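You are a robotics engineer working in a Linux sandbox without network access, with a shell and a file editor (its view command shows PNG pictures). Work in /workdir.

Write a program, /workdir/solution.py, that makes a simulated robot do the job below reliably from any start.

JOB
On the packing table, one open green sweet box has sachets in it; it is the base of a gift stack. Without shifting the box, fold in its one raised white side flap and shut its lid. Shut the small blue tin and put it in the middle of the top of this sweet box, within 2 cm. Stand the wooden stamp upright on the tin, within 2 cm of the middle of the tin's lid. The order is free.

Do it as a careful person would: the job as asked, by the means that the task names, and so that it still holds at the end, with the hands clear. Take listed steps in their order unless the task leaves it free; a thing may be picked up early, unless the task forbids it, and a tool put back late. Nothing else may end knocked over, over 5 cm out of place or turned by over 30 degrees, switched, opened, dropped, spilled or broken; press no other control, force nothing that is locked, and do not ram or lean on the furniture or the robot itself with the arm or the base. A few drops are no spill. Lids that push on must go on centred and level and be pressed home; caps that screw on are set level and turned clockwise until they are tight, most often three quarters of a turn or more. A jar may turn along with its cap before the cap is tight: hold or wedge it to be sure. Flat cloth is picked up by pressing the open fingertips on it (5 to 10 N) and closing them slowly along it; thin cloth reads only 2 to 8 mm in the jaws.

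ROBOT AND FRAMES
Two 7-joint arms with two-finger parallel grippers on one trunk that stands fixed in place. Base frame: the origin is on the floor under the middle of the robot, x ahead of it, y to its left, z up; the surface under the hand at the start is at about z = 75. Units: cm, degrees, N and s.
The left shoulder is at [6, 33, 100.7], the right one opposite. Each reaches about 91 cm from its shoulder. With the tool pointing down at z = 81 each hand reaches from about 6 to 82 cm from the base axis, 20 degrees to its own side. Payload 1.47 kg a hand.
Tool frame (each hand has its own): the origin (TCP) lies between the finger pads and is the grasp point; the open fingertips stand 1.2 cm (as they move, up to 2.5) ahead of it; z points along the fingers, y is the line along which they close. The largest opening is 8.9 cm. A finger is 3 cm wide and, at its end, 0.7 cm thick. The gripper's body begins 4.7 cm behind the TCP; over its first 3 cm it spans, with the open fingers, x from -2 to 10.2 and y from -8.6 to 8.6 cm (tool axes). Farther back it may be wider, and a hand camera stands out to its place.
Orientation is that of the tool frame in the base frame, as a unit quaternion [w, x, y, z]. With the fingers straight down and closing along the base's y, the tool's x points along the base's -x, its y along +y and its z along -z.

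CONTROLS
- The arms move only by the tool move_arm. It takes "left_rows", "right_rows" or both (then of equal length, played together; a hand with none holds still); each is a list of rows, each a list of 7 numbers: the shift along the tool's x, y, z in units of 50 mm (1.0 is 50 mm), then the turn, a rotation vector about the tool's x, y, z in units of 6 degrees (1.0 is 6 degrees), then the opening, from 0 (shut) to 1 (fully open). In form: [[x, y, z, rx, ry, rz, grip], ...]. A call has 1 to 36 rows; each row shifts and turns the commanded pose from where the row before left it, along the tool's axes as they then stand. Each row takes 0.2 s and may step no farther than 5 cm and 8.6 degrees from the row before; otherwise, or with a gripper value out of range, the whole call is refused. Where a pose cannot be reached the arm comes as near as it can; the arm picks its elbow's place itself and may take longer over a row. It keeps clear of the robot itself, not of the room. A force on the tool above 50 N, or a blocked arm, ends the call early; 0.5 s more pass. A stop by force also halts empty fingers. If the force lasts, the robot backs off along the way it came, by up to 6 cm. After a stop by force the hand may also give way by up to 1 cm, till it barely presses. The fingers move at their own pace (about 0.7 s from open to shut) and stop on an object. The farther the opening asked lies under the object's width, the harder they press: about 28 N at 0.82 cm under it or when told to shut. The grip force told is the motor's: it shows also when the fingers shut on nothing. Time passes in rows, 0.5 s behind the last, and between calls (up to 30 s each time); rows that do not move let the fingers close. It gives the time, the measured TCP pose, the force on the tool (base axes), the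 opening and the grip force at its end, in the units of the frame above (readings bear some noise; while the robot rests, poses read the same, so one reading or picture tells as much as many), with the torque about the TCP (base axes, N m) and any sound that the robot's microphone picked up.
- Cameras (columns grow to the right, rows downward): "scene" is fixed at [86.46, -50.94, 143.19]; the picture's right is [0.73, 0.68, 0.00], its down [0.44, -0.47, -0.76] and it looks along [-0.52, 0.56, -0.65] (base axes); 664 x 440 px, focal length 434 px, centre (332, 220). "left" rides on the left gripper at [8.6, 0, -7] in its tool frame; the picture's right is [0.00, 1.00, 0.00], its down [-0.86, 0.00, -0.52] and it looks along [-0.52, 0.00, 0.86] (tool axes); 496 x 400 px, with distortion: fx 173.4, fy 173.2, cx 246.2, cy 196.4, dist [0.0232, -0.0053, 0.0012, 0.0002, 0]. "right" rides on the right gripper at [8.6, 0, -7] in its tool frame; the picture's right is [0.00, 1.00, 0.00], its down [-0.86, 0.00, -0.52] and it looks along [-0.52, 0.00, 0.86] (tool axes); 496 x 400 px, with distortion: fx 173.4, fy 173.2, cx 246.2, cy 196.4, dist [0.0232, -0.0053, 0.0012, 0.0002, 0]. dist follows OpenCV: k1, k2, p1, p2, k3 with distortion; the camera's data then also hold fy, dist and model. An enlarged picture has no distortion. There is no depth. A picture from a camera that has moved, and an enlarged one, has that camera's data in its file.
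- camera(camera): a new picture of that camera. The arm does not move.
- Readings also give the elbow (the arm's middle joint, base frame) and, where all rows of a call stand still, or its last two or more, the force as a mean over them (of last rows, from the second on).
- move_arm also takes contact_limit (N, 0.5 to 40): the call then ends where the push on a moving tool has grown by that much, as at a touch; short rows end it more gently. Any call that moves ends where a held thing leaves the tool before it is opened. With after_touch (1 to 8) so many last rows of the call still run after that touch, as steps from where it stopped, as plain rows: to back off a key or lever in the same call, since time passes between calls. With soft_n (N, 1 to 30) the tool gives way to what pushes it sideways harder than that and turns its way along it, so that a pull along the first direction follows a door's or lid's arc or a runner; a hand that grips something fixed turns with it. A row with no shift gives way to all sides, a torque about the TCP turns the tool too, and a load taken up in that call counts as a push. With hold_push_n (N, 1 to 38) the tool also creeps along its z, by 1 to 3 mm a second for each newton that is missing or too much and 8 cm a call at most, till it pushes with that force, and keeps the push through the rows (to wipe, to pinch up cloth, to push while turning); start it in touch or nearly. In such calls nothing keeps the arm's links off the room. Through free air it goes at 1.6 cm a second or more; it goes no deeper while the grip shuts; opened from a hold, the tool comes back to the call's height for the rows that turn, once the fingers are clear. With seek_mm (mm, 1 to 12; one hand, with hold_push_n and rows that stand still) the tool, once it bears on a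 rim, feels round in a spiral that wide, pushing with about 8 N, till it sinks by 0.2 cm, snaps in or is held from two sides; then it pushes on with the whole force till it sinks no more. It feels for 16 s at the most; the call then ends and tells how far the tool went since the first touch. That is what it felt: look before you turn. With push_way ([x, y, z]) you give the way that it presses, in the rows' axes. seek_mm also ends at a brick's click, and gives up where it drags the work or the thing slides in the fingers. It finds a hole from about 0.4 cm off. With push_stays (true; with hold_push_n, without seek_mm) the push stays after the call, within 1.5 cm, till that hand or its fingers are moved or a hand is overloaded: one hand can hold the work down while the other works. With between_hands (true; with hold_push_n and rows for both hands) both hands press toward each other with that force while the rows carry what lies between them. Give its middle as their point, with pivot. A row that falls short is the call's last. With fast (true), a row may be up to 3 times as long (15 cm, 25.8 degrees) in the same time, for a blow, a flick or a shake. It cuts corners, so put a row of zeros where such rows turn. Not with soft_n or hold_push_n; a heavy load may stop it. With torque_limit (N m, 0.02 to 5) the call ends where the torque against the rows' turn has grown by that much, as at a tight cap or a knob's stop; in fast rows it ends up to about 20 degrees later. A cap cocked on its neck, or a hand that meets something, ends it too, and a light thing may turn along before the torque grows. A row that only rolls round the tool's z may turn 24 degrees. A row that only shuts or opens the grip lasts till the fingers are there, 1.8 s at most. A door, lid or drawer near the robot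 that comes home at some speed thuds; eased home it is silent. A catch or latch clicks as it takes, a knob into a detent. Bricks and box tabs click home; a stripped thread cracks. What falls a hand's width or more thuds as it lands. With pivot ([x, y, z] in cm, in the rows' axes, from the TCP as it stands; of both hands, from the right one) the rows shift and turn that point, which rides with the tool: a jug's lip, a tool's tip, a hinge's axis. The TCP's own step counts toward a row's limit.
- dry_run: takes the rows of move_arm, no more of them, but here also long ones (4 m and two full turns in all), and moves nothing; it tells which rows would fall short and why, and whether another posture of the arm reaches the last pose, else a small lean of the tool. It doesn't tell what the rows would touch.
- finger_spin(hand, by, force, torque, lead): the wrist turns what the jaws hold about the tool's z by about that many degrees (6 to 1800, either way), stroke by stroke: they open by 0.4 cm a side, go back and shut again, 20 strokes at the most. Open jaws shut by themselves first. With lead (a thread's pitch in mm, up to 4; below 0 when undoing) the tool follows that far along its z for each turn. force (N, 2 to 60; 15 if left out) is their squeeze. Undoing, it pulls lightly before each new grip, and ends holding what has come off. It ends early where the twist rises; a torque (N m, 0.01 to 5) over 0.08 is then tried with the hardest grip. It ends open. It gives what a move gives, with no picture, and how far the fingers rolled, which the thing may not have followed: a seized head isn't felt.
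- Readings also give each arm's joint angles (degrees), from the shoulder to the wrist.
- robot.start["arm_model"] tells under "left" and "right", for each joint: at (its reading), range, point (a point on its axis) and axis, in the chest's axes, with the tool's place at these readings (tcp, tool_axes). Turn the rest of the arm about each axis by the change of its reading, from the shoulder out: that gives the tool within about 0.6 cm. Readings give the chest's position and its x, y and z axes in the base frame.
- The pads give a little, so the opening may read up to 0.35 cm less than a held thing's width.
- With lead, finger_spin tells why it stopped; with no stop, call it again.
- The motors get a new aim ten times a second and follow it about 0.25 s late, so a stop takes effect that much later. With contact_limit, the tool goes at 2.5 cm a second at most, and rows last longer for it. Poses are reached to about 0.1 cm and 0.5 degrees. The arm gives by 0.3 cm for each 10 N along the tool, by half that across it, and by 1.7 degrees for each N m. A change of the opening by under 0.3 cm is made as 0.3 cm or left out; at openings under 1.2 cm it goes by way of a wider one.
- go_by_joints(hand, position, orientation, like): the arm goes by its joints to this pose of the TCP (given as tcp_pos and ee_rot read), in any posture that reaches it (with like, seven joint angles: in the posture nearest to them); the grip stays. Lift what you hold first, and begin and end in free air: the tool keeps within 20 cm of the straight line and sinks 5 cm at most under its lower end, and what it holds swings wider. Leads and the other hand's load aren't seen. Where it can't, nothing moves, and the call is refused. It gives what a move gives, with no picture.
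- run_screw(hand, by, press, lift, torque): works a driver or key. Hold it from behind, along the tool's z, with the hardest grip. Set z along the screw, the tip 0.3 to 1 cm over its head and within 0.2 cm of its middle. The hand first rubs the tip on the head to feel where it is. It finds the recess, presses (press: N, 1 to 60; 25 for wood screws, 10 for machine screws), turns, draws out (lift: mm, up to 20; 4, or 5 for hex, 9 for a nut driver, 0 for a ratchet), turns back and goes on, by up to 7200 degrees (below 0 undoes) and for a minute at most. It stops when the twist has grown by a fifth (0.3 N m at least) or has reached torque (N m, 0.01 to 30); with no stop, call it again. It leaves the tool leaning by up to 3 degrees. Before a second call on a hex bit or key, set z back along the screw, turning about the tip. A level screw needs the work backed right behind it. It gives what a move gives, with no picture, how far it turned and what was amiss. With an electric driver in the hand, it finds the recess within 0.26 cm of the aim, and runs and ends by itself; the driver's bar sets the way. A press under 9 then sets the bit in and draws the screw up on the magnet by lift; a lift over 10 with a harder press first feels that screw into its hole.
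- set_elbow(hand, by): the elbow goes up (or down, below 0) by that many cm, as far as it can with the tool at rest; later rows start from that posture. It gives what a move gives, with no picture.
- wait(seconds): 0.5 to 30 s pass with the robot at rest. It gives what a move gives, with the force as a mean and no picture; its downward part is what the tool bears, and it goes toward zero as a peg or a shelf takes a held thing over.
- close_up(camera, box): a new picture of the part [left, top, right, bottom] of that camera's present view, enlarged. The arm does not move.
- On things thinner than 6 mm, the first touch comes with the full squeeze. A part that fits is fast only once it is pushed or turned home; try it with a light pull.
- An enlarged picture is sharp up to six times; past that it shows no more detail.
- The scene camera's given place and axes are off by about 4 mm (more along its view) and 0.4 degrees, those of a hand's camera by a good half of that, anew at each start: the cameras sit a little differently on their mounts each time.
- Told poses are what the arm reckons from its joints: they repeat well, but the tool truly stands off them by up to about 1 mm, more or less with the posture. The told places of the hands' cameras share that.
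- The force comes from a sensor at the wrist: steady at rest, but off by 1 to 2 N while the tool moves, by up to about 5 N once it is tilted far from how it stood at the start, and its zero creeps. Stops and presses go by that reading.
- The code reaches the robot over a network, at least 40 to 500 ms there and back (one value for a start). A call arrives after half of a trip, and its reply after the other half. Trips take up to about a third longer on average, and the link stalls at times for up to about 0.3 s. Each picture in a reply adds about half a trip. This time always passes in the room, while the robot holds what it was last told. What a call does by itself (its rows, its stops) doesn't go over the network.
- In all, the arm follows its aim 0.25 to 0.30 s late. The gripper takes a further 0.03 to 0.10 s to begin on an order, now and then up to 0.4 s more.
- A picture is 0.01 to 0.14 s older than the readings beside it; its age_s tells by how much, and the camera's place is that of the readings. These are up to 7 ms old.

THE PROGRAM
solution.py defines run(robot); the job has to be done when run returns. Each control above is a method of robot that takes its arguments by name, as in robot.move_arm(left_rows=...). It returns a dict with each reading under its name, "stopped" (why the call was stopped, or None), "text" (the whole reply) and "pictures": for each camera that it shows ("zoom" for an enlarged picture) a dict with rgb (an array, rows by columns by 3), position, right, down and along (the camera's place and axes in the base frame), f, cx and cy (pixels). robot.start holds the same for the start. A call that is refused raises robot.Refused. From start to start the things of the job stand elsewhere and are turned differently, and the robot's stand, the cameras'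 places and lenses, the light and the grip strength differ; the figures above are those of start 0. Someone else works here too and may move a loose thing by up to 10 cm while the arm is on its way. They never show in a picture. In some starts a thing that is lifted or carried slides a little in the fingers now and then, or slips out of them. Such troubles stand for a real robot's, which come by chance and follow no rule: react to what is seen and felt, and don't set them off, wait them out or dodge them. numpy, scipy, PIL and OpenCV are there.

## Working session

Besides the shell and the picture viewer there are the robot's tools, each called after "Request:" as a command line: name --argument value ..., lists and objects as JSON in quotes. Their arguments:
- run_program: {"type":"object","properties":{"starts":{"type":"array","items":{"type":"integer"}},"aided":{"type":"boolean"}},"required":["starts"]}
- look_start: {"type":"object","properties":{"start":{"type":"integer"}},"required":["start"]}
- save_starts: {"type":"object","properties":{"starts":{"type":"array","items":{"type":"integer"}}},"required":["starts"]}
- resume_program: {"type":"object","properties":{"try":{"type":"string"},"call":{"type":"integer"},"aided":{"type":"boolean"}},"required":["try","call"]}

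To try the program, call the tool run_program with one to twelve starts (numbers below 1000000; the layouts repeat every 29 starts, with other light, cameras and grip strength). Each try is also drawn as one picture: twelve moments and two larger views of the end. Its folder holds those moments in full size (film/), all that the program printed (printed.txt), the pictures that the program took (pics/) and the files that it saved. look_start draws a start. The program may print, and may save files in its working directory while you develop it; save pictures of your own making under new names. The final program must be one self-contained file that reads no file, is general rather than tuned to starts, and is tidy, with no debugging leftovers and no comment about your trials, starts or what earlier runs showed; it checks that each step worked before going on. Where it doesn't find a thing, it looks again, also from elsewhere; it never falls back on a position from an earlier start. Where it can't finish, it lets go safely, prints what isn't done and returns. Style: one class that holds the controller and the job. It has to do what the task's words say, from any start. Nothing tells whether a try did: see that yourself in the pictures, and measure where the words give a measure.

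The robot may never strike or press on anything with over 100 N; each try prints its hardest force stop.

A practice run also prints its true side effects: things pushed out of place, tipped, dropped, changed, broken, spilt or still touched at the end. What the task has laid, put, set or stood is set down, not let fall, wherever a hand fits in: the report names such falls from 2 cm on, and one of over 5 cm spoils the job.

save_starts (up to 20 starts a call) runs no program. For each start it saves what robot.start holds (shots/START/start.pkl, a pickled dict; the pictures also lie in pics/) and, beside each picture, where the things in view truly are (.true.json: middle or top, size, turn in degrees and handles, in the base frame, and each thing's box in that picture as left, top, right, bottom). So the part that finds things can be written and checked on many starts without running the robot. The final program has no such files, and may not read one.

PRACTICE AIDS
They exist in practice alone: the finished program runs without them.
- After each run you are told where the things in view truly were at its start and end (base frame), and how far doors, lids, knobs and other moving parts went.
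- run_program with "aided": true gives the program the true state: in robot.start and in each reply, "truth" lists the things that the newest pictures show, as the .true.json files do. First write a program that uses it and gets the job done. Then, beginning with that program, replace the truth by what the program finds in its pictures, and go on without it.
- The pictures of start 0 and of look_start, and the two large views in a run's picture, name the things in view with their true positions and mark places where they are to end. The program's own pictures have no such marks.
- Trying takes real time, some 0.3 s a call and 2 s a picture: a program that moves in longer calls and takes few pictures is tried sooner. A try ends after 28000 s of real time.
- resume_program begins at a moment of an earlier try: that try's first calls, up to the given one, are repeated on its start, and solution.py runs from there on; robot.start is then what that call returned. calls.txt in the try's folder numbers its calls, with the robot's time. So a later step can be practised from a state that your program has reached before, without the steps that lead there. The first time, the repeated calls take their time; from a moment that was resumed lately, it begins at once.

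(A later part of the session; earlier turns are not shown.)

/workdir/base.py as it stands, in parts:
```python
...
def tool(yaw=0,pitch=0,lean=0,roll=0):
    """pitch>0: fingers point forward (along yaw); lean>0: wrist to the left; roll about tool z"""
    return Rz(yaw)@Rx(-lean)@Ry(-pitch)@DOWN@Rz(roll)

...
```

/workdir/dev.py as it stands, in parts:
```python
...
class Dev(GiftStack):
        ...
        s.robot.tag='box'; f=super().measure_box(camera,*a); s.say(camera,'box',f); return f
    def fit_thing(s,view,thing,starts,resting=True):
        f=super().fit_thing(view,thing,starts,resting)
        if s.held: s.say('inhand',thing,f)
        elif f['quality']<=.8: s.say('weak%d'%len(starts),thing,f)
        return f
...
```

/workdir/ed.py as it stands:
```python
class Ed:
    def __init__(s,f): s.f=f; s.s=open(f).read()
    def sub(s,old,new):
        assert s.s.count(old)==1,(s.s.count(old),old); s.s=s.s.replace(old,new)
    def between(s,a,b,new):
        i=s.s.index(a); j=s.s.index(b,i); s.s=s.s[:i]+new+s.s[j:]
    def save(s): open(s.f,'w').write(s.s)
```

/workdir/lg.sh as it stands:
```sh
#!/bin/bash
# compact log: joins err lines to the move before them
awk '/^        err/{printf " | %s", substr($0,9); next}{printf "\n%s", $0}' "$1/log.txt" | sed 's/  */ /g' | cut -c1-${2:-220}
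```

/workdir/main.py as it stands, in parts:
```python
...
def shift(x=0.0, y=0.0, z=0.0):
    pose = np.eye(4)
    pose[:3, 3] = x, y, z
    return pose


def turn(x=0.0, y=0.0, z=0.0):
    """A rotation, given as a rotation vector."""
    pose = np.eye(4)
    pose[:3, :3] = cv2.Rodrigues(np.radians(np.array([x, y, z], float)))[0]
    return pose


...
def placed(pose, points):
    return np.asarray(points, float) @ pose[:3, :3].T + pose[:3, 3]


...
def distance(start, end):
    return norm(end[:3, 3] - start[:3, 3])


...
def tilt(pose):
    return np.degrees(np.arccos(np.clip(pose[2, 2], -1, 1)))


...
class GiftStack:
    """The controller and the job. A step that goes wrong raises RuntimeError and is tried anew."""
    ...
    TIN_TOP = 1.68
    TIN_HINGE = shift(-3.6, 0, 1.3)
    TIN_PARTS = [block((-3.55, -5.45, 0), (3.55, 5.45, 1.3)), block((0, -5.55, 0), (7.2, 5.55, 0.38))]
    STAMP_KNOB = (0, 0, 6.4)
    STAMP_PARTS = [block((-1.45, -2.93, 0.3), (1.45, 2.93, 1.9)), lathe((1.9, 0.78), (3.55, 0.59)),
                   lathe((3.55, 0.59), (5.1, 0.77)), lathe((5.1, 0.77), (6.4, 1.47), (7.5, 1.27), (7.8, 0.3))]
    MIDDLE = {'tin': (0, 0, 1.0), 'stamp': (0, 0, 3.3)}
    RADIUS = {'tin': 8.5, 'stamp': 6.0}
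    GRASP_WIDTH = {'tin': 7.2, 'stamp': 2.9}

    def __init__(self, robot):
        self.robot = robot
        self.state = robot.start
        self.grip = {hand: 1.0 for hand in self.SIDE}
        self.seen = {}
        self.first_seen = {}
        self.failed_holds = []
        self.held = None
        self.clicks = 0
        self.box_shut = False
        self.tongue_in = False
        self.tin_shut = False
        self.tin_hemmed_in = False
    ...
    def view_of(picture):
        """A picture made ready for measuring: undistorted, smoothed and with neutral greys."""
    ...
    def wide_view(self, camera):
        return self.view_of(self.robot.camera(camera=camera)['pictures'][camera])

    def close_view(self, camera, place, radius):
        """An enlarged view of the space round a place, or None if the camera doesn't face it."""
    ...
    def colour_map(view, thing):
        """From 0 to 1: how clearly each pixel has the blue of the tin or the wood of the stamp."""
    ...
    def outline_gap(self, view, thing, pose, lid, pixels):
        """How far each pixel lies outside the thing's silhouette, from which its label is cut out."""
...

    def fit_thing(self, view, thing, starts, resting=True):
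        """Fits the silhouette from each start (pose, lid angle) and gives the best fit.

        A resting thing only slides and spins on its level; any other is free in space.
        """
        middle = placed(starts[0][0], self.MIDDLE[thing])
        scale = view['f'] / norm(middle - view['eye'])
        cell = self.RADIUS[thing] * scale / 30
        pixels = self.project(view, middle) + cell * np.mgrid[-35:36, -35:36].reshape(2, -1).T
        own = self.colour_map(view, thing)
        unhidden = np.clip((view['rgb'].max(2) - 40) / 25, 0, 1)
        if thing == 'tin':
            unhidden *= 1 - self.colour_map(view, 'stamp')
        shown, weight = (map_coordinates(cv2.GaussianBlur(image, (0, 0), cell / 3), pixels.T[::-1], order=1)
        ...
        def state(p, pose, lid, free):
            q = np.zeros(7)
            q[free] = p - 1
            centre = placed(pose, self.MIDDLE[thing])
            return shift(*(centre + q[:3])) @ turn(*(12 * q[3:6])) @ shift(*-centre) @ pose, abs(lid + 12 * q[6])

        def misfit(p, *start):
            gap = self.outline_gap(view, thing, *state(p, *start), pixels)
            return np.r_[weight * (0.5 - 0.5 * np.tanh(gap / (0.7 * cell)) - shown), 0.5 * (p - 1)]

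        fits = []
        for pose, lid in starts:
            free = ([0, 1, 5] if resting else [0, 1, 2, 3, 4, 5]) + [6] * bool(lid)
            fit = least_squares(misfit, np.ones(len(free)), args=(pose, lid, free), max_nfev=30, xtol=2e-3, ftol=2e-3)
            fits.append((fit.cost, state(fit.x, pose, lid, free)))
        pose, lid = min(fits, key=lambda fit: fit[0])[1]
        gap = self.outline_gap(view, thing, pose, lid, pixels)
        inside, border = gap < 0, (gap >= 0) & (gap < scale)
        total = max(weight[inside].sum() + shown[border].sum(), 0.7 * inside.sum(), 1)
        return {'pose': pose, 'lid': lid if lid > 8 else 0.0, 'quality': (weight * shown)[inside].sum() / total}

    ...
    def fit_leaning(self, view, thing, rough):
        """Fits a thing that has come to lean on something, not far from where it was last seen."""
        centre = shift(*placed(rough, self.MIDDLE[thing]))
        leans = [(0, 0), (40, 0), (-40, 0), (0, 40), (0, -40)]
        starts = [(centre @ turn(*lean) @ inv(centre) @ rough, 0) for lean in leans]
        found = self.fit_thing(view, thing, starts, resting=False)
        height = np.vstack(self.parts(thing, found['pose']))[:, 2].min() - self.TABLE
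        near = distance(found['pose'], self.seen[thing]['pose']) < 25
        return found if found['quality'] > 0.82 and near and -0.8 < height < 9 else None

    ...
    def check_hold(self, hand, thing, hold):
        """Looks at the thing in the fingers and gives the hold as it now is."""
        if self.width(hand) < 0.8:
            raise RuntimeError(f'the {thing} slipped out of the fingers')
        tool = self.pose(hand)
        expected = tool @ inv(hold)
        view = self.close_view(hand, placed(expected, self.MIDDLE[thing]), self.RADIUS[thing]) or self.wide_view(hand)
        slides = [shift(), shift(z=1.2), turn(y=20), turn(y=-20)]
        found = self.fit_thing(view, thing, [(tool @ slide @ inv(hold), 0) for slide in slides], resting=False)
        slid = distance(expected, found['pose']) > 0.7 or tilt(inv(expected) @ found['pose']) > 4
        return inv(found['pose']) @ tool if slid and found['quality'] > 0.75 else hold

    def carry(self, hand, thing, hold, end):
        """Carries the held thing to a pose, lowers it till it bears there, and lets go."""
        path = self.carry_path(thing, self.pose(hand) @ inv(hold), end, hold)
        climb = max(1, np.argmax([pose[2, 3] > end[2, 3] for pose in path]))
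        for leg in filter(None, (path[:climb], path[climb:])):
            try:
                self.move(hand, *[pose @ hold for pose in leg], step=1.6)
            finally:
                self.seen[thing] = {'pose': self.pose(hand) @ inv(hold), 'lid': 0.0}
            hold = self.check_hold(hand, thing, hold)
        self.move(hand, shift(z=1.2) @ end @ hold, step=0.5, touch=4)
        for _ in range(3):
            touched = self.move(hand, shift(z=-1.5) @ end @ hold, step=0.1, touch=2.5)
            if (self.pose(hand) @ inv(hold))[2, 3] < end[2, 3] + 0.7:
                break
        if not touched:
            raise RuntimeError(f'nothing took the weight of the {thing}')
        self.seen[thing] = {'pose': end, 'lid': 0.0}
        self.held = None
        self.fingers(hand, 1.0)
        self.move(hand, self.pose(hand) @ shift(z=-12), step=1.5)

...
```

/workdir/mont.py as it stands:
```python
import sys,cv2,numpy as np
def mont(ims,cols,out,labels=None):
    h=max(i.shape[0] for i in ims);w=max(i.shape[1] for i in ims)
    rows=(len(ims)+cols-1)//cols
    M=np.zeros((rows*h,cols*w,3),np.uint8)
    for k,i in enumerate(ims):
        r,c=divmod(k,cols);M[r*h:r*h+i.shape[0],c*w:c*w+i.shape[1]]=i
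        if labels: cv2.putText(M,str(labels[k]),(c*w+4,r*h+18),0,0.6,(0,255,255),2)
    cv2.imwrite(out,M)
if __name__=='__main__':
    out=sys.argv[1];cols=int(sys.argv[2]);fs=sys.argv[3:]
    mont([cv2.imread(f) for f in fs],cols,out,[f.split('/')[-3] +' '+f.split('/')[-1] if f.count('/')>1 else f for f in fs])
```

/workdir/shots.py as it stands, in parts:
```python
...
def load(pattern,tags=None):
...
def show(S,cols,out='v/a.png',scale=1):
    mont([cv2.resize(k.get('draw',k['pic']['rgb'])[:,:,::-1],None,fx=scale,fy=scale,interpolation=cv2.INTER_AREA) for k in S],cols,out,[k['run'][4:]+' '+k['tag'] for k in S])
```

```bash
cd /workdir && ./lg.sh runs/021*53 190 | sed -n '/== transfer tin/,$p' | head -70
```

```text
== transfer tin
80 dry l every row is in reach
 plan left grasp yaw 85 tilt 0 release yaw -255 tilt 0 cpu 0.2
81 l 181.3 [47.11, -10.21, 89.03] F [-0.2, 0.0, 0.0] w 8.88 q 53 28 -8..-51 
82 left tin [47.3 -9.8 75.7] yaw -5 tilt 0 lid 0.0 q 0.88 err 0.46
83 l 182.8 [47.38, -9.74, 82.57] F [-0.4, -0.1, 0.1] w 8.88 q 52 33 -7..-51 
84 left tin [47.2 -9.8 75.7] yaw -5 tilt 0 lid 0.0 q 0.88 err 0.38
85 l 185.8 [47.26, -9.7, 77.09] F [0.1, -0.2, 0.3] w 8.88 q 51 38 -6..-52 
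86 l 187.5 [47.23, -9.73, 77.12] F [0.0, 0.3, 0.2] w 7.2 q 51 38 -6..-52 tin=(47.2,-10.2,75.7,86.0,0)
== carry left tin
87 l 189.3 [48.36, -4.25, 80.29] F [0.0, -0.1, -0.6] w 7.2 q 50 30 -9..-53 tin=(48.4,-4.7,78.9,90.0,0)
88 pic tin=(48.4,-4.7,78.8,90.0,0)
88 inhand tin [48.6 -4.2 78.6] yaw -0 tilt 1 lid 0.0 q 0.89 err 0.57
89 l 193.4 [52.32, 15.18, 85.38] F [0.1, -0.1, -0.9] w 7.2 q 37 14 -17..-57 tin=(52.5,14.8,84.0,105.0,0)
90 inhand tin [52.5 15.3 83.7] yaw 15 tilt 1 lid 0.0 q 0.88 err 0.54
91 l 194.4 [52.41, 15.09, 84.99] F [0.0, -0.1, -0.7] w 7.2 q 37 14 -16..-58 tin=(52.5,14.7,83.5,105.0,0)
92 l 197.9 [52.41, 15.09, 83.84] F [-0.1, 0.0, 0.4] w 7.2 q 37 16 -16..-58 TOUCH tin=(52.5,14.7,82.4,106.0,0)
93 l 199.0 [52.4, 15.09, 83.83] F [-0.2, -0.1, 0.2] w 8.88 q 37 16 -16..-58 tin=(52.6,14.7,82.4,106.0,0)
94 l 201.2 [52.37, 15.11, 95.86] F [0.2, -0.2, 0.2] w 8.88 q 37 6 -16..-54 
== take_stock
95 left tin [52.7 15. 82.4] yaw 16 tilt 0 lid 0.0 q 0.85 err 0.35
95 left stamp None
96 right stamp [87.2 -8.1 78.9] yaw -4 tilt 0 lid 0.0 q 0.93 err 1.03
97 left box [52. 15.5 78.3] yaw 14 tilt 0 lid 0.0 q 0.63 flap 0 err 0.36
== transfer stamp
98 l 205.3 [33.92, 48.04, 107.83] F [0.0, -0.1, 0.2] w 8.88 q 28 -53 -34..-141 
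99 dry r every row is in reach
 plan right grasp yaw 0 tilt 45 release yaw 5 tilt 45 cpu 0.1
100 r 210.1 [78.43, -8.11, 90.13] F [0.7, -0.2, 0.4] w 8.88 q 22 42 -4..-117 
101 right stamp [86.8 -8.8 78.9] yaw -4 tilt 0 lid 0.0 q 0.87 err 0.41
102 r 211.6 [82.74, -8.79, 85.64] F [1.0, 0.3, 0.1] w 8.88 q 18 54 -2..-122 
103 right stamp [86.7 -8.8 78.9] yaw -4 tilt 0 lid 0.0 q 0.84 err 0.30
104 r 214.6 [86.54, -8.86, 81.66] F [0.9, -0.1, 0.8] w 8.88 q 16 68 2..-129 
105 r 216.0 [86.53, -8.81, 81.68] F [0.8, -0.3, 0.4] w 2.91 q 16 68 2..-129 
== carry right stamp
106 r 221.6 [58.74, -0.09, 84.76] F [1.1, -0.2, 1.1] w 2.8 q 65 30 -37..-71 stamp=(59.2,-0.2,79.1,-92.0,3)
107 inhand stamp [60.9 0. 79.8] yaw 4 tilt 55 lid 0.0 q 0.69 err 1.83
108 r 225.9 [52.44, 14.95, 91.22] F [0.9, 0.0, 0.3] w 2.75 q 70 28 -21..-89 tin=(49.1,23.6,82.4,106.0,0) stamp=(52.9,14.9,85.5,-90.0,4) box=(48.5,24.2,78.3,-75.0,0)
109 inhand stamp [54.5 15.1 86.2] yaw 5 tilt 55 lid 0.0 q 0.66 err 1.79
110 r 227.2 [52.48, 15.03, 91.28] F [1.2, 0.0, -0.1] w 2.75 q 70 28 -21..-89 stamp=(53.0,15.0,85.6,-90.0,4)
111 r 229.0 [52.49, 15.02, 91.01] F [1.3, 0.3, 0.9] w 2.75 q 70 28 -21..-89 TOUCH stamp=(53.0,15.0,85.3,-90.0,3)
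112 r 230.3 [52.51, 15.02, 91.01] F [1.3, 0.3, 1.1] w 2.75 q 70 28 -21..-89 TOUCH 
113 r 231.6 [52.51, 15.03, 91.0] F [1.0, 0.2, 1.4] w 2.75 q 70 28 -21..-89 TOUCH 
114 r 232.8 [52.41, 15.05, 90.94] F [1.2, 0.2, 0.3] w 8.88 q 70 28 -21..-89 stamp=(49.3,2.4,76.5,16.0,90)
115 r 235.1 [43.97, 14.2, 99.5] F [1.0, -0.1, 0.4] w 8.88 q 76 11 -17..-90 stamp=(49.4,2.4,76.5,15.0,90)
== take_stock
116 weak1 tin [52.7 17.1 82.4] yaw 31 tilt 0 lid 0.0 q 0.28 err 7.45
116 right tin [49.4 23.8 82.4] yaw 16 tilt 0 lid 0.0 q 0.92 err 0.40
117 weak1 stamp [54.3 14.6 87.3] yaw -2 tilt 0 lid 0.0 q 0.08 err 17.03
117 weak17 stamp [84.4 12.9 77.1] yaw -3 tilt 108 lid 0.0 q 0.27 err 36.55
117 right stamp None
117 left stamp None
118 weak1 stamp [52.5 15.1 87.3] yaw 41 tilt 0 lid 0.0 q 0.02 err 16.97
118 weak17 stamp [49.7 2.7 76.5] yaw 106 tilt 90 lid 0.0 q 0.48 err 0.39
118 weak5 stamp [49.5 2.7 76.5] yaw 155 tilt 87 lid 0.0 q 0.46 err 0.27
118 scene stamp None
120 right stamp [49.5 2.4 76.5] yaw 106 tilt 90 lid 0.0 q 0.94 err 0.14
121 right box None
122 r 244.1 [34.02, -48.07, 107.98] F [0.5, 0.1, 0.4] w 8.88 q 48 -64 -39..-128 
123 l 247.5 [47.6, 13.79, 102.05] F [-0.1, -0.2, 0.0] w 8.88 q 48 -15 -16..-121 
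124 left box None
== search_box
125 l 249.7 [39.91, 20.07, 107.92] F [0.0, -0.1, -0.1] w 8.88 q 50 -40 -18..-138 
127 left box None
128 l 253.5 [48.03, 11.92, 104.97] F [0.0, 0.0, 0.2] w 8.88 q 54 -16 -21..-138 
130 left box [48.8 24. 78.3] yaw 15 tilt 0 lid 0.0 q 0.55 flap 0 err 0.36
131 l 257.3 [43.88, 22.66, 102.02] F [0.2, -0.2, 0.2] w 8.88 q 45 -31 -20..-126 
132 left box [48.8 24.1 78.3] yaw 16 tilt 0 lid 0.0 q 0.56 flap 0 err 0.36
== transfer stamp
133 dry l every row is in reach
```

```bash
cd /workdir && ./lg.sh runs/021*57 175 | sed -n '/== carry right stamp/,$p' | grep -v -e 'dry' -e 'None' -e ' box \[' -e 'weak1 ' | awk '/== carry/{p=1} /== let_go/{p=0} /== take_stock/{p=0; c=3} {if(p||c>0||/plan/)print; if(c>0)c--}' | head -75; echo; ./lg.sh runs/021*49 175 | sed -n '/== transfer stamp/,$p' | head -40
```

```text
== carry right stamp
88 r 192.6 [47.76, -5.98, 84.64] F [0.0, 0.8, 1.2] w 0.0 q 23 8 13..-86 stopped in row 18 (right hand): the held thing left the tool; the commanded pose is now th stamp=(43.0,
!! the load slipped out of the right hand
!! the load slipped out of the right hand
== take_stock
92 left tin [49.1 22.7 82.4] yaw 27 tilt 0 lid 0.0 q 0.89 err 0.04
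93 right stamp [ 43.2 -10.9 76.5] yaw 10 tilt 90 lid 0.0 q 0.92 err 0.25
 plan left grasp yaw 10 tilt 0 release yaw 57 tilt 90 cpu 0.1
== carry left stamp
104 l 221.2 [41.37, 2.19, 84.45] F [0.7, 0.6, 0.3] w 0.0 q 11 20 17..-147 stopped in row 13 (left hand): the held thing left the tool; the commanded pose is now the stamp=(44.
!! the load slipped out of the left hand
!! the load slipped out of the left hand
== take_stock
108 weak15 tin [52.7 27.1 75.7] yaw -30 tilt 0 lid 0.0 q 0.16 err 8.76
109 scene tin [49.6 24.4 82.4] yaw 26 tilt 0 lid 0.0 q 0.87 err 1.81
 plan left grasp yaw -244 tilt 0 release yaw -243 tilt 0 cpu 0.1
== carry left tin
121 l 247.0 [49.02, 22.59, 85.27] F [0.0, 0.5, -1.6] w 7.2 q -6 5 20..-48 tin=(49.0,22.7,83.8,116.0,0)
122 pic tin=(49.1,22.7,83.9,116.0,0)
122 inhand tin [49. 22.6 83.8] yaw 27 tilt 0 lid 0.0 q 0.88 err 0.15
123 l 248.5 [48.97, 22.65, 85.39] F [-0.1, 0.4, -1.3] w 7.2 q -6 4 20..-48 tin=(49.0,22.8,83.9,116.0,0)
124 pic tin=(49.0,22.8,84.0,116.0,0)
124 inhand tin [48.9 22.7 83.9] yaw 27 tilt 0 lid 0.0 q 0.88 err 0.20
125 l 250.1 [49.0, 22.66, 84.97] F [0.1, 0.4, -1.3] w 7.2 q -6 5 20..-48 tin=(49.0,22.8,83.5,116.0,1)
126 l 253.7 [49.02, 22.69, 83.86] F [0.0, 0.4, -0.7] w 7.2 q -6 6 20..-47 TOUCH tin=(49.0,22.9,82.4,116.0,0)
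127 l 254.9 [49.02, 22.69, 83.87] F [0.1, 0.3, -0.9] w 8.88 q -6 6 20..-47 
128 l 257.3 [49.03, 22.76, 95.91] F [0.2, 0.4, -0.6] w 8.88 q -6 -5 19..-51 
== take_stock
129 left tin [48.9 22.7 82.4] yaw 27 tilt 0 lid 0.0 q 0.88 err 0.21
130 scene stamp [45.3 -0.1 78.9] yaw -23 tilt 0 lid 0.0 q 0.92 err 1.48
 plan right grasp yaw 15 tilt 30 release yaw 19 tilt 30 cpu 0.5
== carry right stamp
140 r 279.4 [56.1, 7.72, 85.01] F [0.2, 0.7, 1.3] w 0.0 q 24 29 17..-116 stopped in row 14 (right hand): the held thing left the tool; the commanded pose is now th stamp=(54.1
!! the load slipped out of the right hand
!! the load slipped out of the right hand
== take_stock
144 right tin [49. 22.7 82.4] yaw 26 tilt 0 lid 0.0 q 0.88 err 0.16
145 right stamp [54.1 4.7 78.9] yaw -18 tilt 0 lid 0.0 q 0.95 err 0.09
 plan left grasp yaw 45 tilt 30 release yaw 44 tilt 30 cpu 0.5
== carry left stamp
157 l 309.9 [60.37, 17.4, 89.56] F [-0.1, -0.1, -1.0] w 2.92 q -1 19 28..-79 stamp=(60.7,17.6,86.7,-109.0,0)
158 inhand stamp [60.6 17.7 86.6] yaw -19 tilt 0 lid 0.0 q 0.89 err 0.19
159 l 313.3 [48.84, 22.6, 91.31] F [-0.2, 0.6, -0.9] w 2.92 q -5 -8 28..-86 stamp=(49.2,22.8,88.4,-110.0,0)
160 pic stamp=(49.2,22.8,88.5,-110.0,0)
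160 inhand stamp [49.1 22.9 88.3] yaw -19 tilt 2 lid 0.0 q 0.89 err 0.26
161 l 315.2 [48.87, 22.61, 91.3] F [-0.2, 0.1, -1.1] w 2.92 q -5 -9 28..-86 stamp=(49.2,22.8,88.4,-110.0,1)
162 l 319.0 [48.91, 22.59, 90.19] F [-0.3, 0.3, 0.1] w 2.92 q -6 -7 28..-84 TOUCH stamp=(49.3,22.8,87.3,-110.0,1)
163 l 320.4 [48.89, 22.58, 90.16] F [-0.3, 0.2, -0.5] w 8.85 q -6 -7 28..-84 stamp=(49.3,22.8,87.3,-110.0,0)
164 l 322.9 [44.52, 18.52, 100.58] F [-0.3, 0.4, -0.5] w 8.85 q 3 -21 28..-95 
== take_stock
165 left tin [48.9 22.9 82.4] yaw 26 tilt 0 lid 0.0 q 0.88 err 0.13
166 left stamp [49.1 22.8 87.3] yaw -19 tilt 0 lid 0.0 q 0.86 err 0.21

== transfer stamp
80 dry l every row is in reach
 plan left grasp yaw 0 tilt 30 release yaw 3 tilt 30 cpu 0.5
81 l 162.1 [53.05, -13.98, 92.01] F [-0.5, 0.6, 0.3] w 8.88 q 35 30 19..-101 
82 left stamp [ 59.7 -14. 78.9] yaw -1 tilt 0 lid 0.0 q 0.89 err 0.36
83 l 163.8 [56.77, -14.03, 86.56] F [-0.3, 0.0, 0.8] w 8.88 q 35 38 17..-100 
84 left stamp [ 59.6 -14. 78.9] yaw -0 tilt 0 lid 0.0 q 0.87 err 0.31
85 l 167.0 [59.41, -13.86, 81.74] F [-0.3, 0.3, 0.4] w 8.88 q 34 46 15..-100 
86 l 168.5 [59.36, -13.94, 81.77] F [-0.4, 0.1, 3.3] w 2.95 q 35 46 15..-100 stamp=(59.5,-14.1,79.1,-91.0,3)
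== carry left stamp
87 l 173.5 [53.8, 6.53, 89.61] F [0.1, 0.8, 0.3] w 2.95 q 17 8 14..-109 stamp=(54.0,6.4,86.9,-88.0,3)
88 inhand stamp [55. 6.7 86.2] yaw 1 tilt 3 lid 0.0 q 0.84 err 1.25
 SLID [ 0.59 -0.28 -0.97] [-3. 0. 1.]
89 l 177.1 [53.83, 20.77, 91.83] F [-0.3, 0.8, 0.1] w 2.95 q 9 -5 6..-131 stamp=(54.0,20.8,89.1,-87.0,0)
90 inhand stamp [55. 21.1 88.5] yaw 4 tilt 1 lid 0.0 q 0.83 err 1.19
91 l 178.3 [53.84, 20.74, 91.85] F [-0.2, 0.8, 0.1] w 2.95 q 9 -5 6..-132 stamp=(54.0,20.7,89.1,-87.0,1)
92 l 183.3 [53.89, 20.78, 90.02] F [-0.3, 0.6, 1.0] w 2.95 q 8 -2 6..-126 TOUCH stamp=(54.1,20.8,87.3,-87.0,0)
93 l 184.9 [53.87, 20.79, 90.0] F [-0.5, 0.8, 0.4] w 8.83 q 8 -2 6..-126 
94 l 187.2 [47.91, 19.92, 100.46] F [0.0, 0.5, 0.4] w 8.83 q 17 -24 5..-140 
== take_stock
95 left tin [55.7 21.4 82.4] yaw 18 tilt 0 lid 0.0 q 0.81 err 0.53
96 left stamp [54.2 21.1 87.3] yaw 3 tilt 0 lid 0.0 q 0.90 err 0.34
97 left box [55.2 21.2 78.3] yaw 19 tilt 0 lid 0.0 q 0.47 flap 0 err 0.47
== transfer stamp
98 dry l every row is in reach
 plan left grasp yaw 15 tilt 30 release yaw 15 tilt 30 cpu 0.4
99 l 190.0 [48.31, 19.52, 100.49] F [-0.1, 0.7, 0.1] w 8.83 q 14 -22 10..-126 
100 left stamp [54.1 21.1 87.3] yaw 4 tilt 0 lid 0.0 q 0.88 err 0.32
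101 l 191.6 [51.3, 20.2, 94.88] F [0.2, 0.8, 0.4] w 8.83 q 9 -12 10..-120 
102 left stamp [54.1 21.1 87.3] yaw 3 tilt 0 lid 0.0 q 0.86 err 0.26
103 l 194.9 [53.97, 21.18, 90.14] F [-0.5, 0.5, 0.0] w 8.83 q 6 -2 10..-110 
104 l 196.3 [53.98, 21.17, 90.14] F [-0.6, 0.5, 0.5] w 2.92 q 6 -2 10..-110 tin=(55.3,21.3,82.4,108.0,0) stamp=(54.0,21.1,87.3,-87.0,1)
== carry left stamp
105 l 197.2 [53.95, 21.17, 91.29] F [0.0, 1.0, 0.0] w 2.92 q 6 -4 10..-113 stamp=(54.0,21.1,88.5,-87.0,1)
106 inhand stamp [54.7 21.6 87.9] yaw 3 tilt 1 lid 0.0 q 0.83 err 1.06
 SLID [ 0.25 -0.28 -0.78] [-1. 0. -1.]
107 l 198.4 [55.11, 20.88, 91.85] F [-0.2, 0.7, -0.3] w 2.92 q 6 -2 10..-115 stamp=(55.1,20.9,89.0,-87.0,1)
108 pic stamp=(55.1,20.9,89.1,-87.0,1)
108 inhand stamp [55.8 21.3 88.5] yaw 3 tilt 0 lid 0.0 q 0.84 err 1.01
109 l 199.8 [55.01, 20.95, 91.89] F [-0.4, 0.7, 0.0] w 2.92 q 6 -2 10..-115 stamp=(55.0,21.0,89.1,-87.0,1)
```

```bash
cd /workdir && cat shots.py; ./lg.sh runs/021*53 175 | sed -n '/== tuck/,/== lower/p' | grep -e box= -e tuck; python3 - <<'E'
import pickle,glob
for i in range(29):
    s=pickle.load(open(f'shots/{i}/start.pkl','rb'))
    print(i,[round(x) for x in s['left_joint angles']],[round(x) for x in s['right_joint angles']],[round(x) for x in s['left_tcp_pos']],[round(x) for x in s['right_tcp_pos']])
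E
```

```text
import pickle,cv2,glob,numpy as np
from mont import mont
def load(pattern,tags=None):
    out=[]
    for d in sorted(glob.glob(pattern)):
        try: S=pickle.load(open(d+'/shots.pkl','rb'))
        except FileNotFoundError: continue
        for k in S:
            if tags and k['tag'] not in tags: continue
            k['pic']['rgb']=cv2.imdecode(k['pic']['rgb'],1); k['run']=d.split('/')[-1]; out.append(k)
    return out
def show(S,cols,out='v/a.png',scale=1):
    mont([cv2.resize(k.get('draw',k['pic']['rgb'])[:,:,::-1],None,fx=scale,fy=scale,interpolation=cv2.INTER_AREA) for k in S],cols,out,[k['run'][4:]+' '+k['tag'] for k in S])
== tuck_tongue 4.9
30 r 62.3 [49.52, 14.44, 84.7] F [-0.9, -0.4, -0.3] w 5.31 q 35 34 18..-38 heard: thud lid=14.3 tuck=2.7 box=(52.3,15.4,78.3,-75.0,0)
31 r 67.3 [49.74, 14.48, 84.62] F [1.7, 0.5, 3.8] w 5.36 q 32 40 21..-46 lid=10.2 tuck=7.0 box=(52.2,15.4,78.3,-75.0,0)
32 r 70.3 [48.72, 14.23, 84.44] F [0.3, -0.1, -0.2] w 5.28 q 35 34 18..-38 heard: thud lid=2.3 tuck=63.1
== tuck_tongue 4.8
48 r 113.5 [49.51, 14.33, 84.89] F [-1.4, -0.5, 0.2] w 5.31 q 28 35 26..-34 heard: thud lid=14.7 tuck=0.9
49 r 119.9 [49.56, 14.39, 84.33] F [0.4, 0.2, 2.0] w 5.36 q 26 42 30..-42 lid=6.5 tuck=5.3 box=(52.0,15.3,78.3,-75.0,0)
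50 r 122.7 [48.85, 14.2, 84.69] F [0.3, -0.3, -0.1] w 5.28 q 28 35 27..-34 lid=5.6 tuck=5.7 box=(51.9,15.2,78.3,-75.0,0)
0 [69, -35, -27, 115, -15, 97, -136] [61, -26, -23, 118, -10, 87, -139] [34, 19, 114] [36, -15, 110]
1 [45, -24, -10, 117, -4, 86, -144] [92, -38, -52, 118, -29, 88, -132] [36, 14, 110] [42, -20, 107]
2 [104, -40, -68, 104, -36, 92, -140] [42, -14, -4, 114, -1, 80, -142] [50, 25, 108] [38, -8, 107]
3 [64, -28, -25, 120, -12, 86, -138] [63, -27, -24, 115, -11, 90, -138] [36, 15, 109] [36, -15, 112]
4 [92, -24, -55, 112, -19, 82, -138] [95, -34, -54, 114, -27, 88, -133] [44, 15, 107] [43, -18, 108]
5 [48, -24, -13, 113, -5, 91, -144] [54, -18, -16, 114, -5, 84, -140] [36, 15, 113] [38, -10, 109]
6 [52, -19, -14, 117, -4, 81, -141] [66, -19, -37, 120, -12, 76, -146] [38, 11, 108] [43, -17, 104]
7 [-37, -15, -6, 114, -2, 81, 138] [54, -19, -16, 117, -5, 82, -140] [35, 61, 108] [38, -11, 108]
8 [28, -15, -4, 115, -1, 80, -156] [53, -18, -15, 115, -4, 82, -140] [43, 17, 107] [38, -10, 108]
9 [71, -28, -41, 121, -18, 82, -143] [61, -27, -23, 118, -10, 88, -139] [41, 21, 106] [36, -15, 111]
10 [91, -39, -48, 110, -28, 97, -134] [55, -21, -17, 120, -6, 81, -140] [41, 22, 112] [37, -12, 107]
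11 [96, -37, -54, 115, -30, 89, -131] [56, -22, -18, 119, -7, 83, -140] [42, 19, 107] [37, -13, 108]
12 [72, -28, -40, 116, -17, 86, -144] [61, -27, -22, 116, -10, 90, -139] [42, 20, 109] [36, -16, 112]
13 [51, -30, -16, 118, -8, 91, -144] [61, -33, -23, 121, -12, 89, -139] [35, 18, 112] [35, -18, 110]
14 [93, -41, -51, 117, -31, 91, -131] [49, -15, -11, 104, -3, 91, -141] [41, 21, 108] [38, -10, 114]
15 [27, -16, -4, 122, -1, 74, -156] [45, -8, -16, 111, -2, 77, -150] [43, 18, 104] [45, -12, 106]
16 [50, -20, -13, 113, -4, 87, -142] [66, -22, -37, 122, -13, 76, -146] [37, 12, 111] [42, -18, 104]
17 [97, -38, -57, 120, -31, 84, -130] [56, -22, -18, 119, -7, 82, -140] [43, 18, 104] [37, -12, 108]
18 [59, -32, -22, 120, -11, 90, -140] [66, -17, -37, 118, -10, 75, -147] [35, 18, 111] [43, -16, 104]
19 [47, -37, -26, 127, -15, 87, -153] [45, -14, -7, 109, -2, 85, -141] [37, 28, 108] [38, -9, 110]
20 [95, -44, -56, 106, -36, 100, -139] [49, -16, -11, 104, -3, 91, -142] [45, 28, 111] [38, -10, 114]
21 [70, -32, -40, 121, -20, 84, -143] [60, -25, -22, 119, -9, 85, -139] [41, 22, 107] [36, -14, 109]
22 [94, -40, -53, 117, -31, 89, -131] [57, -22, -19, 115, -7, 86, -140] [42, 20, 107] [37, -13, 111]
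23 [44, -22, -9, 112, -4, 90, -144] [61, -28, -23, 121, -11, 85, -139] [37, 14, 113] [36, -15, 109]
24 [66, -35, -26, 119, -15, 94, -137] [53, -18, -14, 110, -4, 86, -141] [34, 19, 112] [38, -11, 111]
25 [93, -42, -54, 122, -33, 87, -130] [99, -23, -65, 111, -21, 80, -141] [42, 21, 104] [47, -16, 105]
26 [95, -40, -54, 119, -31, 88, -131] [58, -21, -19, 108, -7, 92, -140] [42, 20, 106] [37, -13, 114]
27 [68, -40, -40, 128, -24, 85, -142] [37, -10, 3, 110, 0, 80, -141] [39, 25, 105] [39, -6, 107]
28 [40, -31, -30, 130, -15, 78, -163] [42, -13, -3, 112, -1, 80, -141] [41, 32, 104] [38, -7, 108]
```

```bash
cd /workdir
cat > thold.py <<'E'
import sys,numpy as np,cv2
from shots import *
from main import *
S=[k for k in load('runs/021_start53')+load('runs/021_start49')+load('runs/021_start54')+load('runs/020_start47') if k['tag'].endswith('hold')]
S=[k for k in S if abs(k['truth']['rubber stamp']['centre'][2]-78.9)>0.05]
out=[]
for k in S[:6]+S[8:10]:
    v=GiftStack.view_of(k['pic']); m=GiftStack.colour_map(v,'stamp')
    d=k['pic']['rgb'].copy(); cs,_=cv2.findContours(np.uint8(m>0.5),cv2.RETR_LIST,cv2.CHAIN_APPROX_NONE); cv2.drawContours(d,cs,-1,(0,0,255),1)
    k['draw']=d; out.append(k)
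show(out,4,scale=0.7)
E
python3 thold.py
```

```text
(no output)
```

View /workdir/v/a.png

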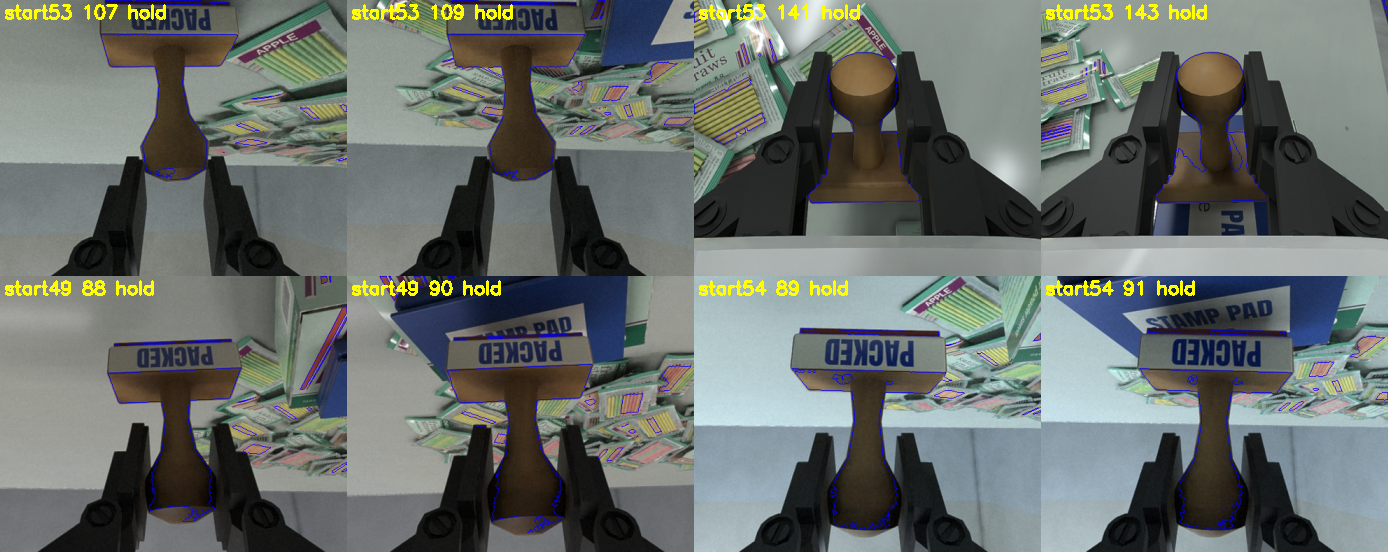

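```bash
cd /workdir && cp main.py main_v2.py && python3 - <<'E'
from ed import Ed
e=Ed('main.py')
e.sub('''    GRASP_WIDTH = {'tin': 7.2, 'stamp': 2.9}
''','''    GRASP_WIDTH = {'tin': 7.2, 'stamp': 2.9}

    # How firmly a fit holds a thing against shifts along and turns about x, y and z; None locks it.
    RESTING = (0.5, 0.5, None, None, None, 0.5)
    LEANING = (0.5, 0.5, 0.5, 0.5, 0.5, 0.5)
    HANGING = (12, 12, 0.5, 2, 2, 2)
''')
e.sub('''    def fit_thing(self, view, thing, starts, resting=True):
        """Fits the silhouette from each start (pose, lid angle) and gives the best fit.

        A resting thing only slides and spins on its level; any other is free in space.
        """
''','''    def fit_thing(self, view, thing, starts, springs=RESTING, pivot=None):
        """Fits the silhouette from each guess (pose, lid angle) and gives the best fit."""
''')
e.sub('''            centre = placed(pose, self.MIDDLE[thing])
            return shift''','''            centre = placed(pose, self.MIDDLE[thing] if pivot is None else pivot)
            return shift''')
e.sub('''        def misfit(p, *start):
            gap = self.outline_gap(view, thing, *state(p, *start), pixels)
            return np.r_[weight * (0.5 - 0.5 * np.tanh(gap / (0.7 * cell)) - shown), 0.5 * (p - 1)]
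''','''        def misfit(p, pose, lid, free):
            gap = self.outline_gap(view, thing, *state(p, pose, lid, free), pixels)
            pull = (p - 1) * [(*springs, 0.5)[axis] for axis in free]
            return np.r_[weight * (0.5 - 0.5 * np.tanh(gap / (0.7 * cell)) - shown), pull]
''')
e.sub('''([0, 1, 5] if resting else [0, 1, 2, 3, 4, 5]) + [6] * bool(lid)''','''[axis for axis in range(6) if springs[axis]] + [6] * bool(lid)''')
e.sub('''self.fit_thing(view, thing, starts, resting=False)''','''self.fit_thing(view, thing, starts, self.LEANING)''')
e.between('''        view = self.close_view(hand, placed(expected''','''    def carry(self''','''        view = self.close_view(hand, placed(expected, self.MIDDLE[thing]), 8.5) or self.wide_view(hand)
        guesses = [shift(z=-sag) @ expected for sag in (0, 1.2, 2.4, 3.6)]
        guesses += [tool @ turn(y=angle) @ inv(hold) for angle in (-20, 20)]
        found = self.fit_thing(view, thing, [(pose, 0) for pose in guesses], self.HANGING, hold[:3, 3])
        slid = distance(expected, found['pose']) > 0.7 or tilt(inv(expected) @ found['pose']) > 4
        return inv(found['pose']) @ tool if slid and found['quality'] > 0.65 else hold

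''')
e.save()
e=Ed('dev.py')
e.sub('''    def fit_thing(s,view,thing,starts,resting=True):
        f=super().fit_thing(view,thing,starts,resting)''','''    def fit_thing(s,view,thing,starts,*a):
        f=super().fit_thing(view,thing,starts,*a)''')
e.save()
E
cat > thold2.py <<'E'
import sys,numpy as np,cv2,time
from shots import *
from main import *
class R: start={}
g=GiftStack(R)
S=[k for k in load('runs/02[01]*')+load('runs/019_start3[56]') if k['tag'].endswith('hold')]
res={}
for k in S:
    p=k['pic']; C=np.eye(4); C[:3]=np.transpose([p[x] for x in ('right','down','along','position')]); tool=C@inv(g.HAND_CAMERA)
    ts,tt=k['truth']['rubber stamp'],k['truth']['ink pad']
    thing='stamp' if norm(np.array(ts['centre'])-tool[:3,3])<6.5 else 'tin'; t=ts if thing=='stamp' else tt
    if t['tilt']>10: continue
    c=dict(tin=.7,stamp=3.9)[thing]
    true=shift(*t['centre'])@turn(z=t['yaw']+(90 if thing=='stamp' else -90))@shift(z=-c)
    exp=true.copy()
    if thing=='stamp': exp[:3,3]=placed(tool,(0,0,.4 if tool[2,2]<-.5 else 1.3))-[0,0,6.4]
    hold=inv(exp)@tool; v=g.view_of(p)
    G=[shift(z=-s)@exp for s in (0,1.2,2.4,3.6)]+[tool@turn(y=a)@inv(hold) for a in (-20,20)]
    for sp in [(.5,)*6,(6,6,.5,2,2,2),(12,12,.5,2,2,2),(20,20,.5,3,3,3)]:
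        t0=time.process_time(); f=g.fit_thing(v,thing,[(x,0) for x in G],sp,hold[:3,3])
        e=placed(f['pose'],(0,0,c))-t['centre']
        res.setdefault((thing,sp[0]),[]).append((norm(e[:2]),abs(e[2]),abs(tilt(f['pose'])-t['tilt']),f['quality'],time.process_time()-t0))
        if abs(exp[2,3]-true[2,3])>.6: print(k['run'],k['tag'],sp[0],'sag %.1f'%(exp[2,3]-true[2,3]),e.round(2),'tilt %.0f q %.2f'%(tilt(f['pose']),f['quality']))
for k,v in sorted(res.items()): v=np.array(v); print(k,len(v),'mean',v.mean(0).round(2),'max',v.max(0).round(2),'minq',v[:,3].min().round(2))
E
python3 thold2.py
```

```text
021_start53 107 hold 0.5 sag 2.9 [0.07 0.03 0.09] tilt 4 q 0.89
021_start53 107 hold 6 sag 2.9 [-0.01  0.03  0.12] tilt 4 q 0.89
021_start53 107 hold 12 sag 2.9 [-0.04  0.03  0.14] tilt 4 q 0.89
021_start53 107 hold 20 sag 2.9 [-0.06  0.02  0.15] tilt 4 q 0.89
021_start53 109 hold 0.5 sag 3.0 [-0.01 -0.01  0.14] tilt 4 q 0.85
021_start53 109 hold 6 sag 3.0 [-0.06 -0.01  0.16] tilt 4 q 0.85
021_start53 109 hold 12 sag 3.0 [-0.08 -0.01  0.17] tilt 4 q 0.85
021_start53 109 hold 20 sag 3.0 [-0.1  -0.02  0.18] tilt 4 q 0.85
('stamp', 0.5) 40 mean [0.36 0.26 0.51 0.84 0.6 ] max [1.05 0.74 1.72 0.93 0.8 ] minq 0.73
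('stamp', 6) 40 mean [0.25 0.2  0.86 0.83 0.58] max [0.62 0.48 3.9  0.92 0.76] minq 0.73
('stamp', 12) 40 mean [0.23 0.17 1.41 0.83 0.57] max [0.52 0.43 6.26 0.92 0.75] minq 0.73
('stamp', 20) 40 mean [0.22 0.16 1.52 0.82 0.55] max [0.49 0.42 6.44 0.91 0.74] minq 0.73
('tin', 0.5) 40 mean [0.24 0.24 0.84 0.88 0.28] max [0.53 0.66 4.24 0.91 0.37] minq 0.83
('tin', 6) 40 mean [0.22 0.23 0.97 0.88 0.27] max [0.48 0.62 4.32 0.91 0.35] minq 0.84
('tin', 12) 40 mean [0.19 0.21 1.61 0.88 0.27] max [0.37 0.56 4.27 0.9  0.34] minq 0.84
('tin', 20) 40 mean [0.15 0.2  2.33 0.87 0.27] max [0.31 0.5  5.56 0.89 0.35] minq 0.83
```

Request:
save_starts --starts '[56,60,61,62,63,64,65,66,67,68,69,70,71,72,73,74,75,76,77,78]'

```text
shots/56: start.pkl, pics/000_scene.true.json, pics/000_right.true.json, pics/000_left.true.json
shots/60: start.pkl, pics/000_scene.true.json, pics/000_right.true.json, pics/000_left.true.json
shots/61: start.pkl, pics/000_scene.true.json, pics/000_right.true.json, pics/000_left.true.json
shots/62: start.pkl, pics/000_scene.true.json, pics/000_right.true.json, pics/000_left.true.json
shots/63: start.pkl, pics/000_scene.true.json, pics/000_right.true.json, pics/000_left.true.json
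shots/64: start.pkl, pics/000_scene.true.json, pics/000_right.true.json, pics/000_left.true.json
shots/65: start.pkl, pics/000_scene.true.json, pics/000_right.true.json, pics/000_left.true.json
shots/66: start.pkl, pics/000_scene.true.json, pics/000_right.true.json, pics/000_left.true.json
shots/67: start.pkl, pics/000_scene.true.json, pics/000_right.true.json, pics/000_left.true.json
shots/68: start.pkl, pics/000_scene.true.json, pics/000_right.true.json, pics/000_left.true.json
shots/69: start.pkl, pics/000_scene.true.json, pics/000_right.true.json, pics/000_left.true.json
shots/70: start.pkl, pics/000_scene.true.json, pics/000_right.true.json, pics/000_left.true.json
shots/71: start.pkl, pics/000_scene.true.json, pics/000_right.true.json, pics/000_left.true.json
shots/72: start.pkl, pics/000_scene.true.json, pics/000_right.true.json, pics/000_left.true.json
shots/73: start.pkl, pics/000_scene.true.json, pics/000_right.true.json, pics/000_left.true.json
shots/74: start.pkl, pics/000_scene.true.json, pics/000_right.true.json, pics/000_left.true.json
shots/75: start.pkl, pics/000_scene.true.json, pics/000_right.true.json, pics/000_left.true.json
shots/76: start.pkl, pics/000_scene.true.json, pics/000_right.true.json, pics/000_left.true.json
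shots/77: start.pkl, pics/000_scene.true.json, pics/000_right.true.json, pics/000_left.true.json
shots/78: start.pkl, pics/000_scene.true.json, pics/000_right.true.json, pics/000_left.true.json
```

```bash
cd /workdir && python3 - <<'E'
import pickle,glob
for i in [56]+list(range(60,79)):
    s=pickle.load(open(f'shots/{i}/start.pkl','rb'))
    if s['left_joint angles'][6]>-120 or s['right_joint angles'][6]>-120 or s['left_tcp_pos'][1]>30 or s['right_tcp_pos'][1]<-28 or min(s['left_tcp_pos'][2],s['right_tcp_pos'][2])<103:
        print(i,[round(x) for x in s['left_joint angles']],[round(x) for x in s['right_joint angles']],[round(x) for x in s['left_tcp_pos']],[round(x) for x in s['right_tcp_pos']],s['left_ee_rot'])
print([j['range'] for j in s['arm_model']['left']['joints']] if 'joints' in s['arm_model']['left'] else s['arm_model']['left'].keys())
E
```

```text
56 [-107, -19, 39, 105, 12, 90, 110] [45, -15, -7, 116, -2, 79, -141] [27, 67, 113] [38, -9, 107] [0.0, 0.0, 1.0, 0.0]
78 [-70, -33, 57, 117, 27, 83, 158] [78, -16, -45, 112, -11, 80, -144] [46, 31, 105] [44, -14, 107] [0.001, 0.0, 1.0, 0.0]
dict_keys(['at', 'range', 'point', 'axis', 'slides', 'tcp', 'tool_axes'])
```

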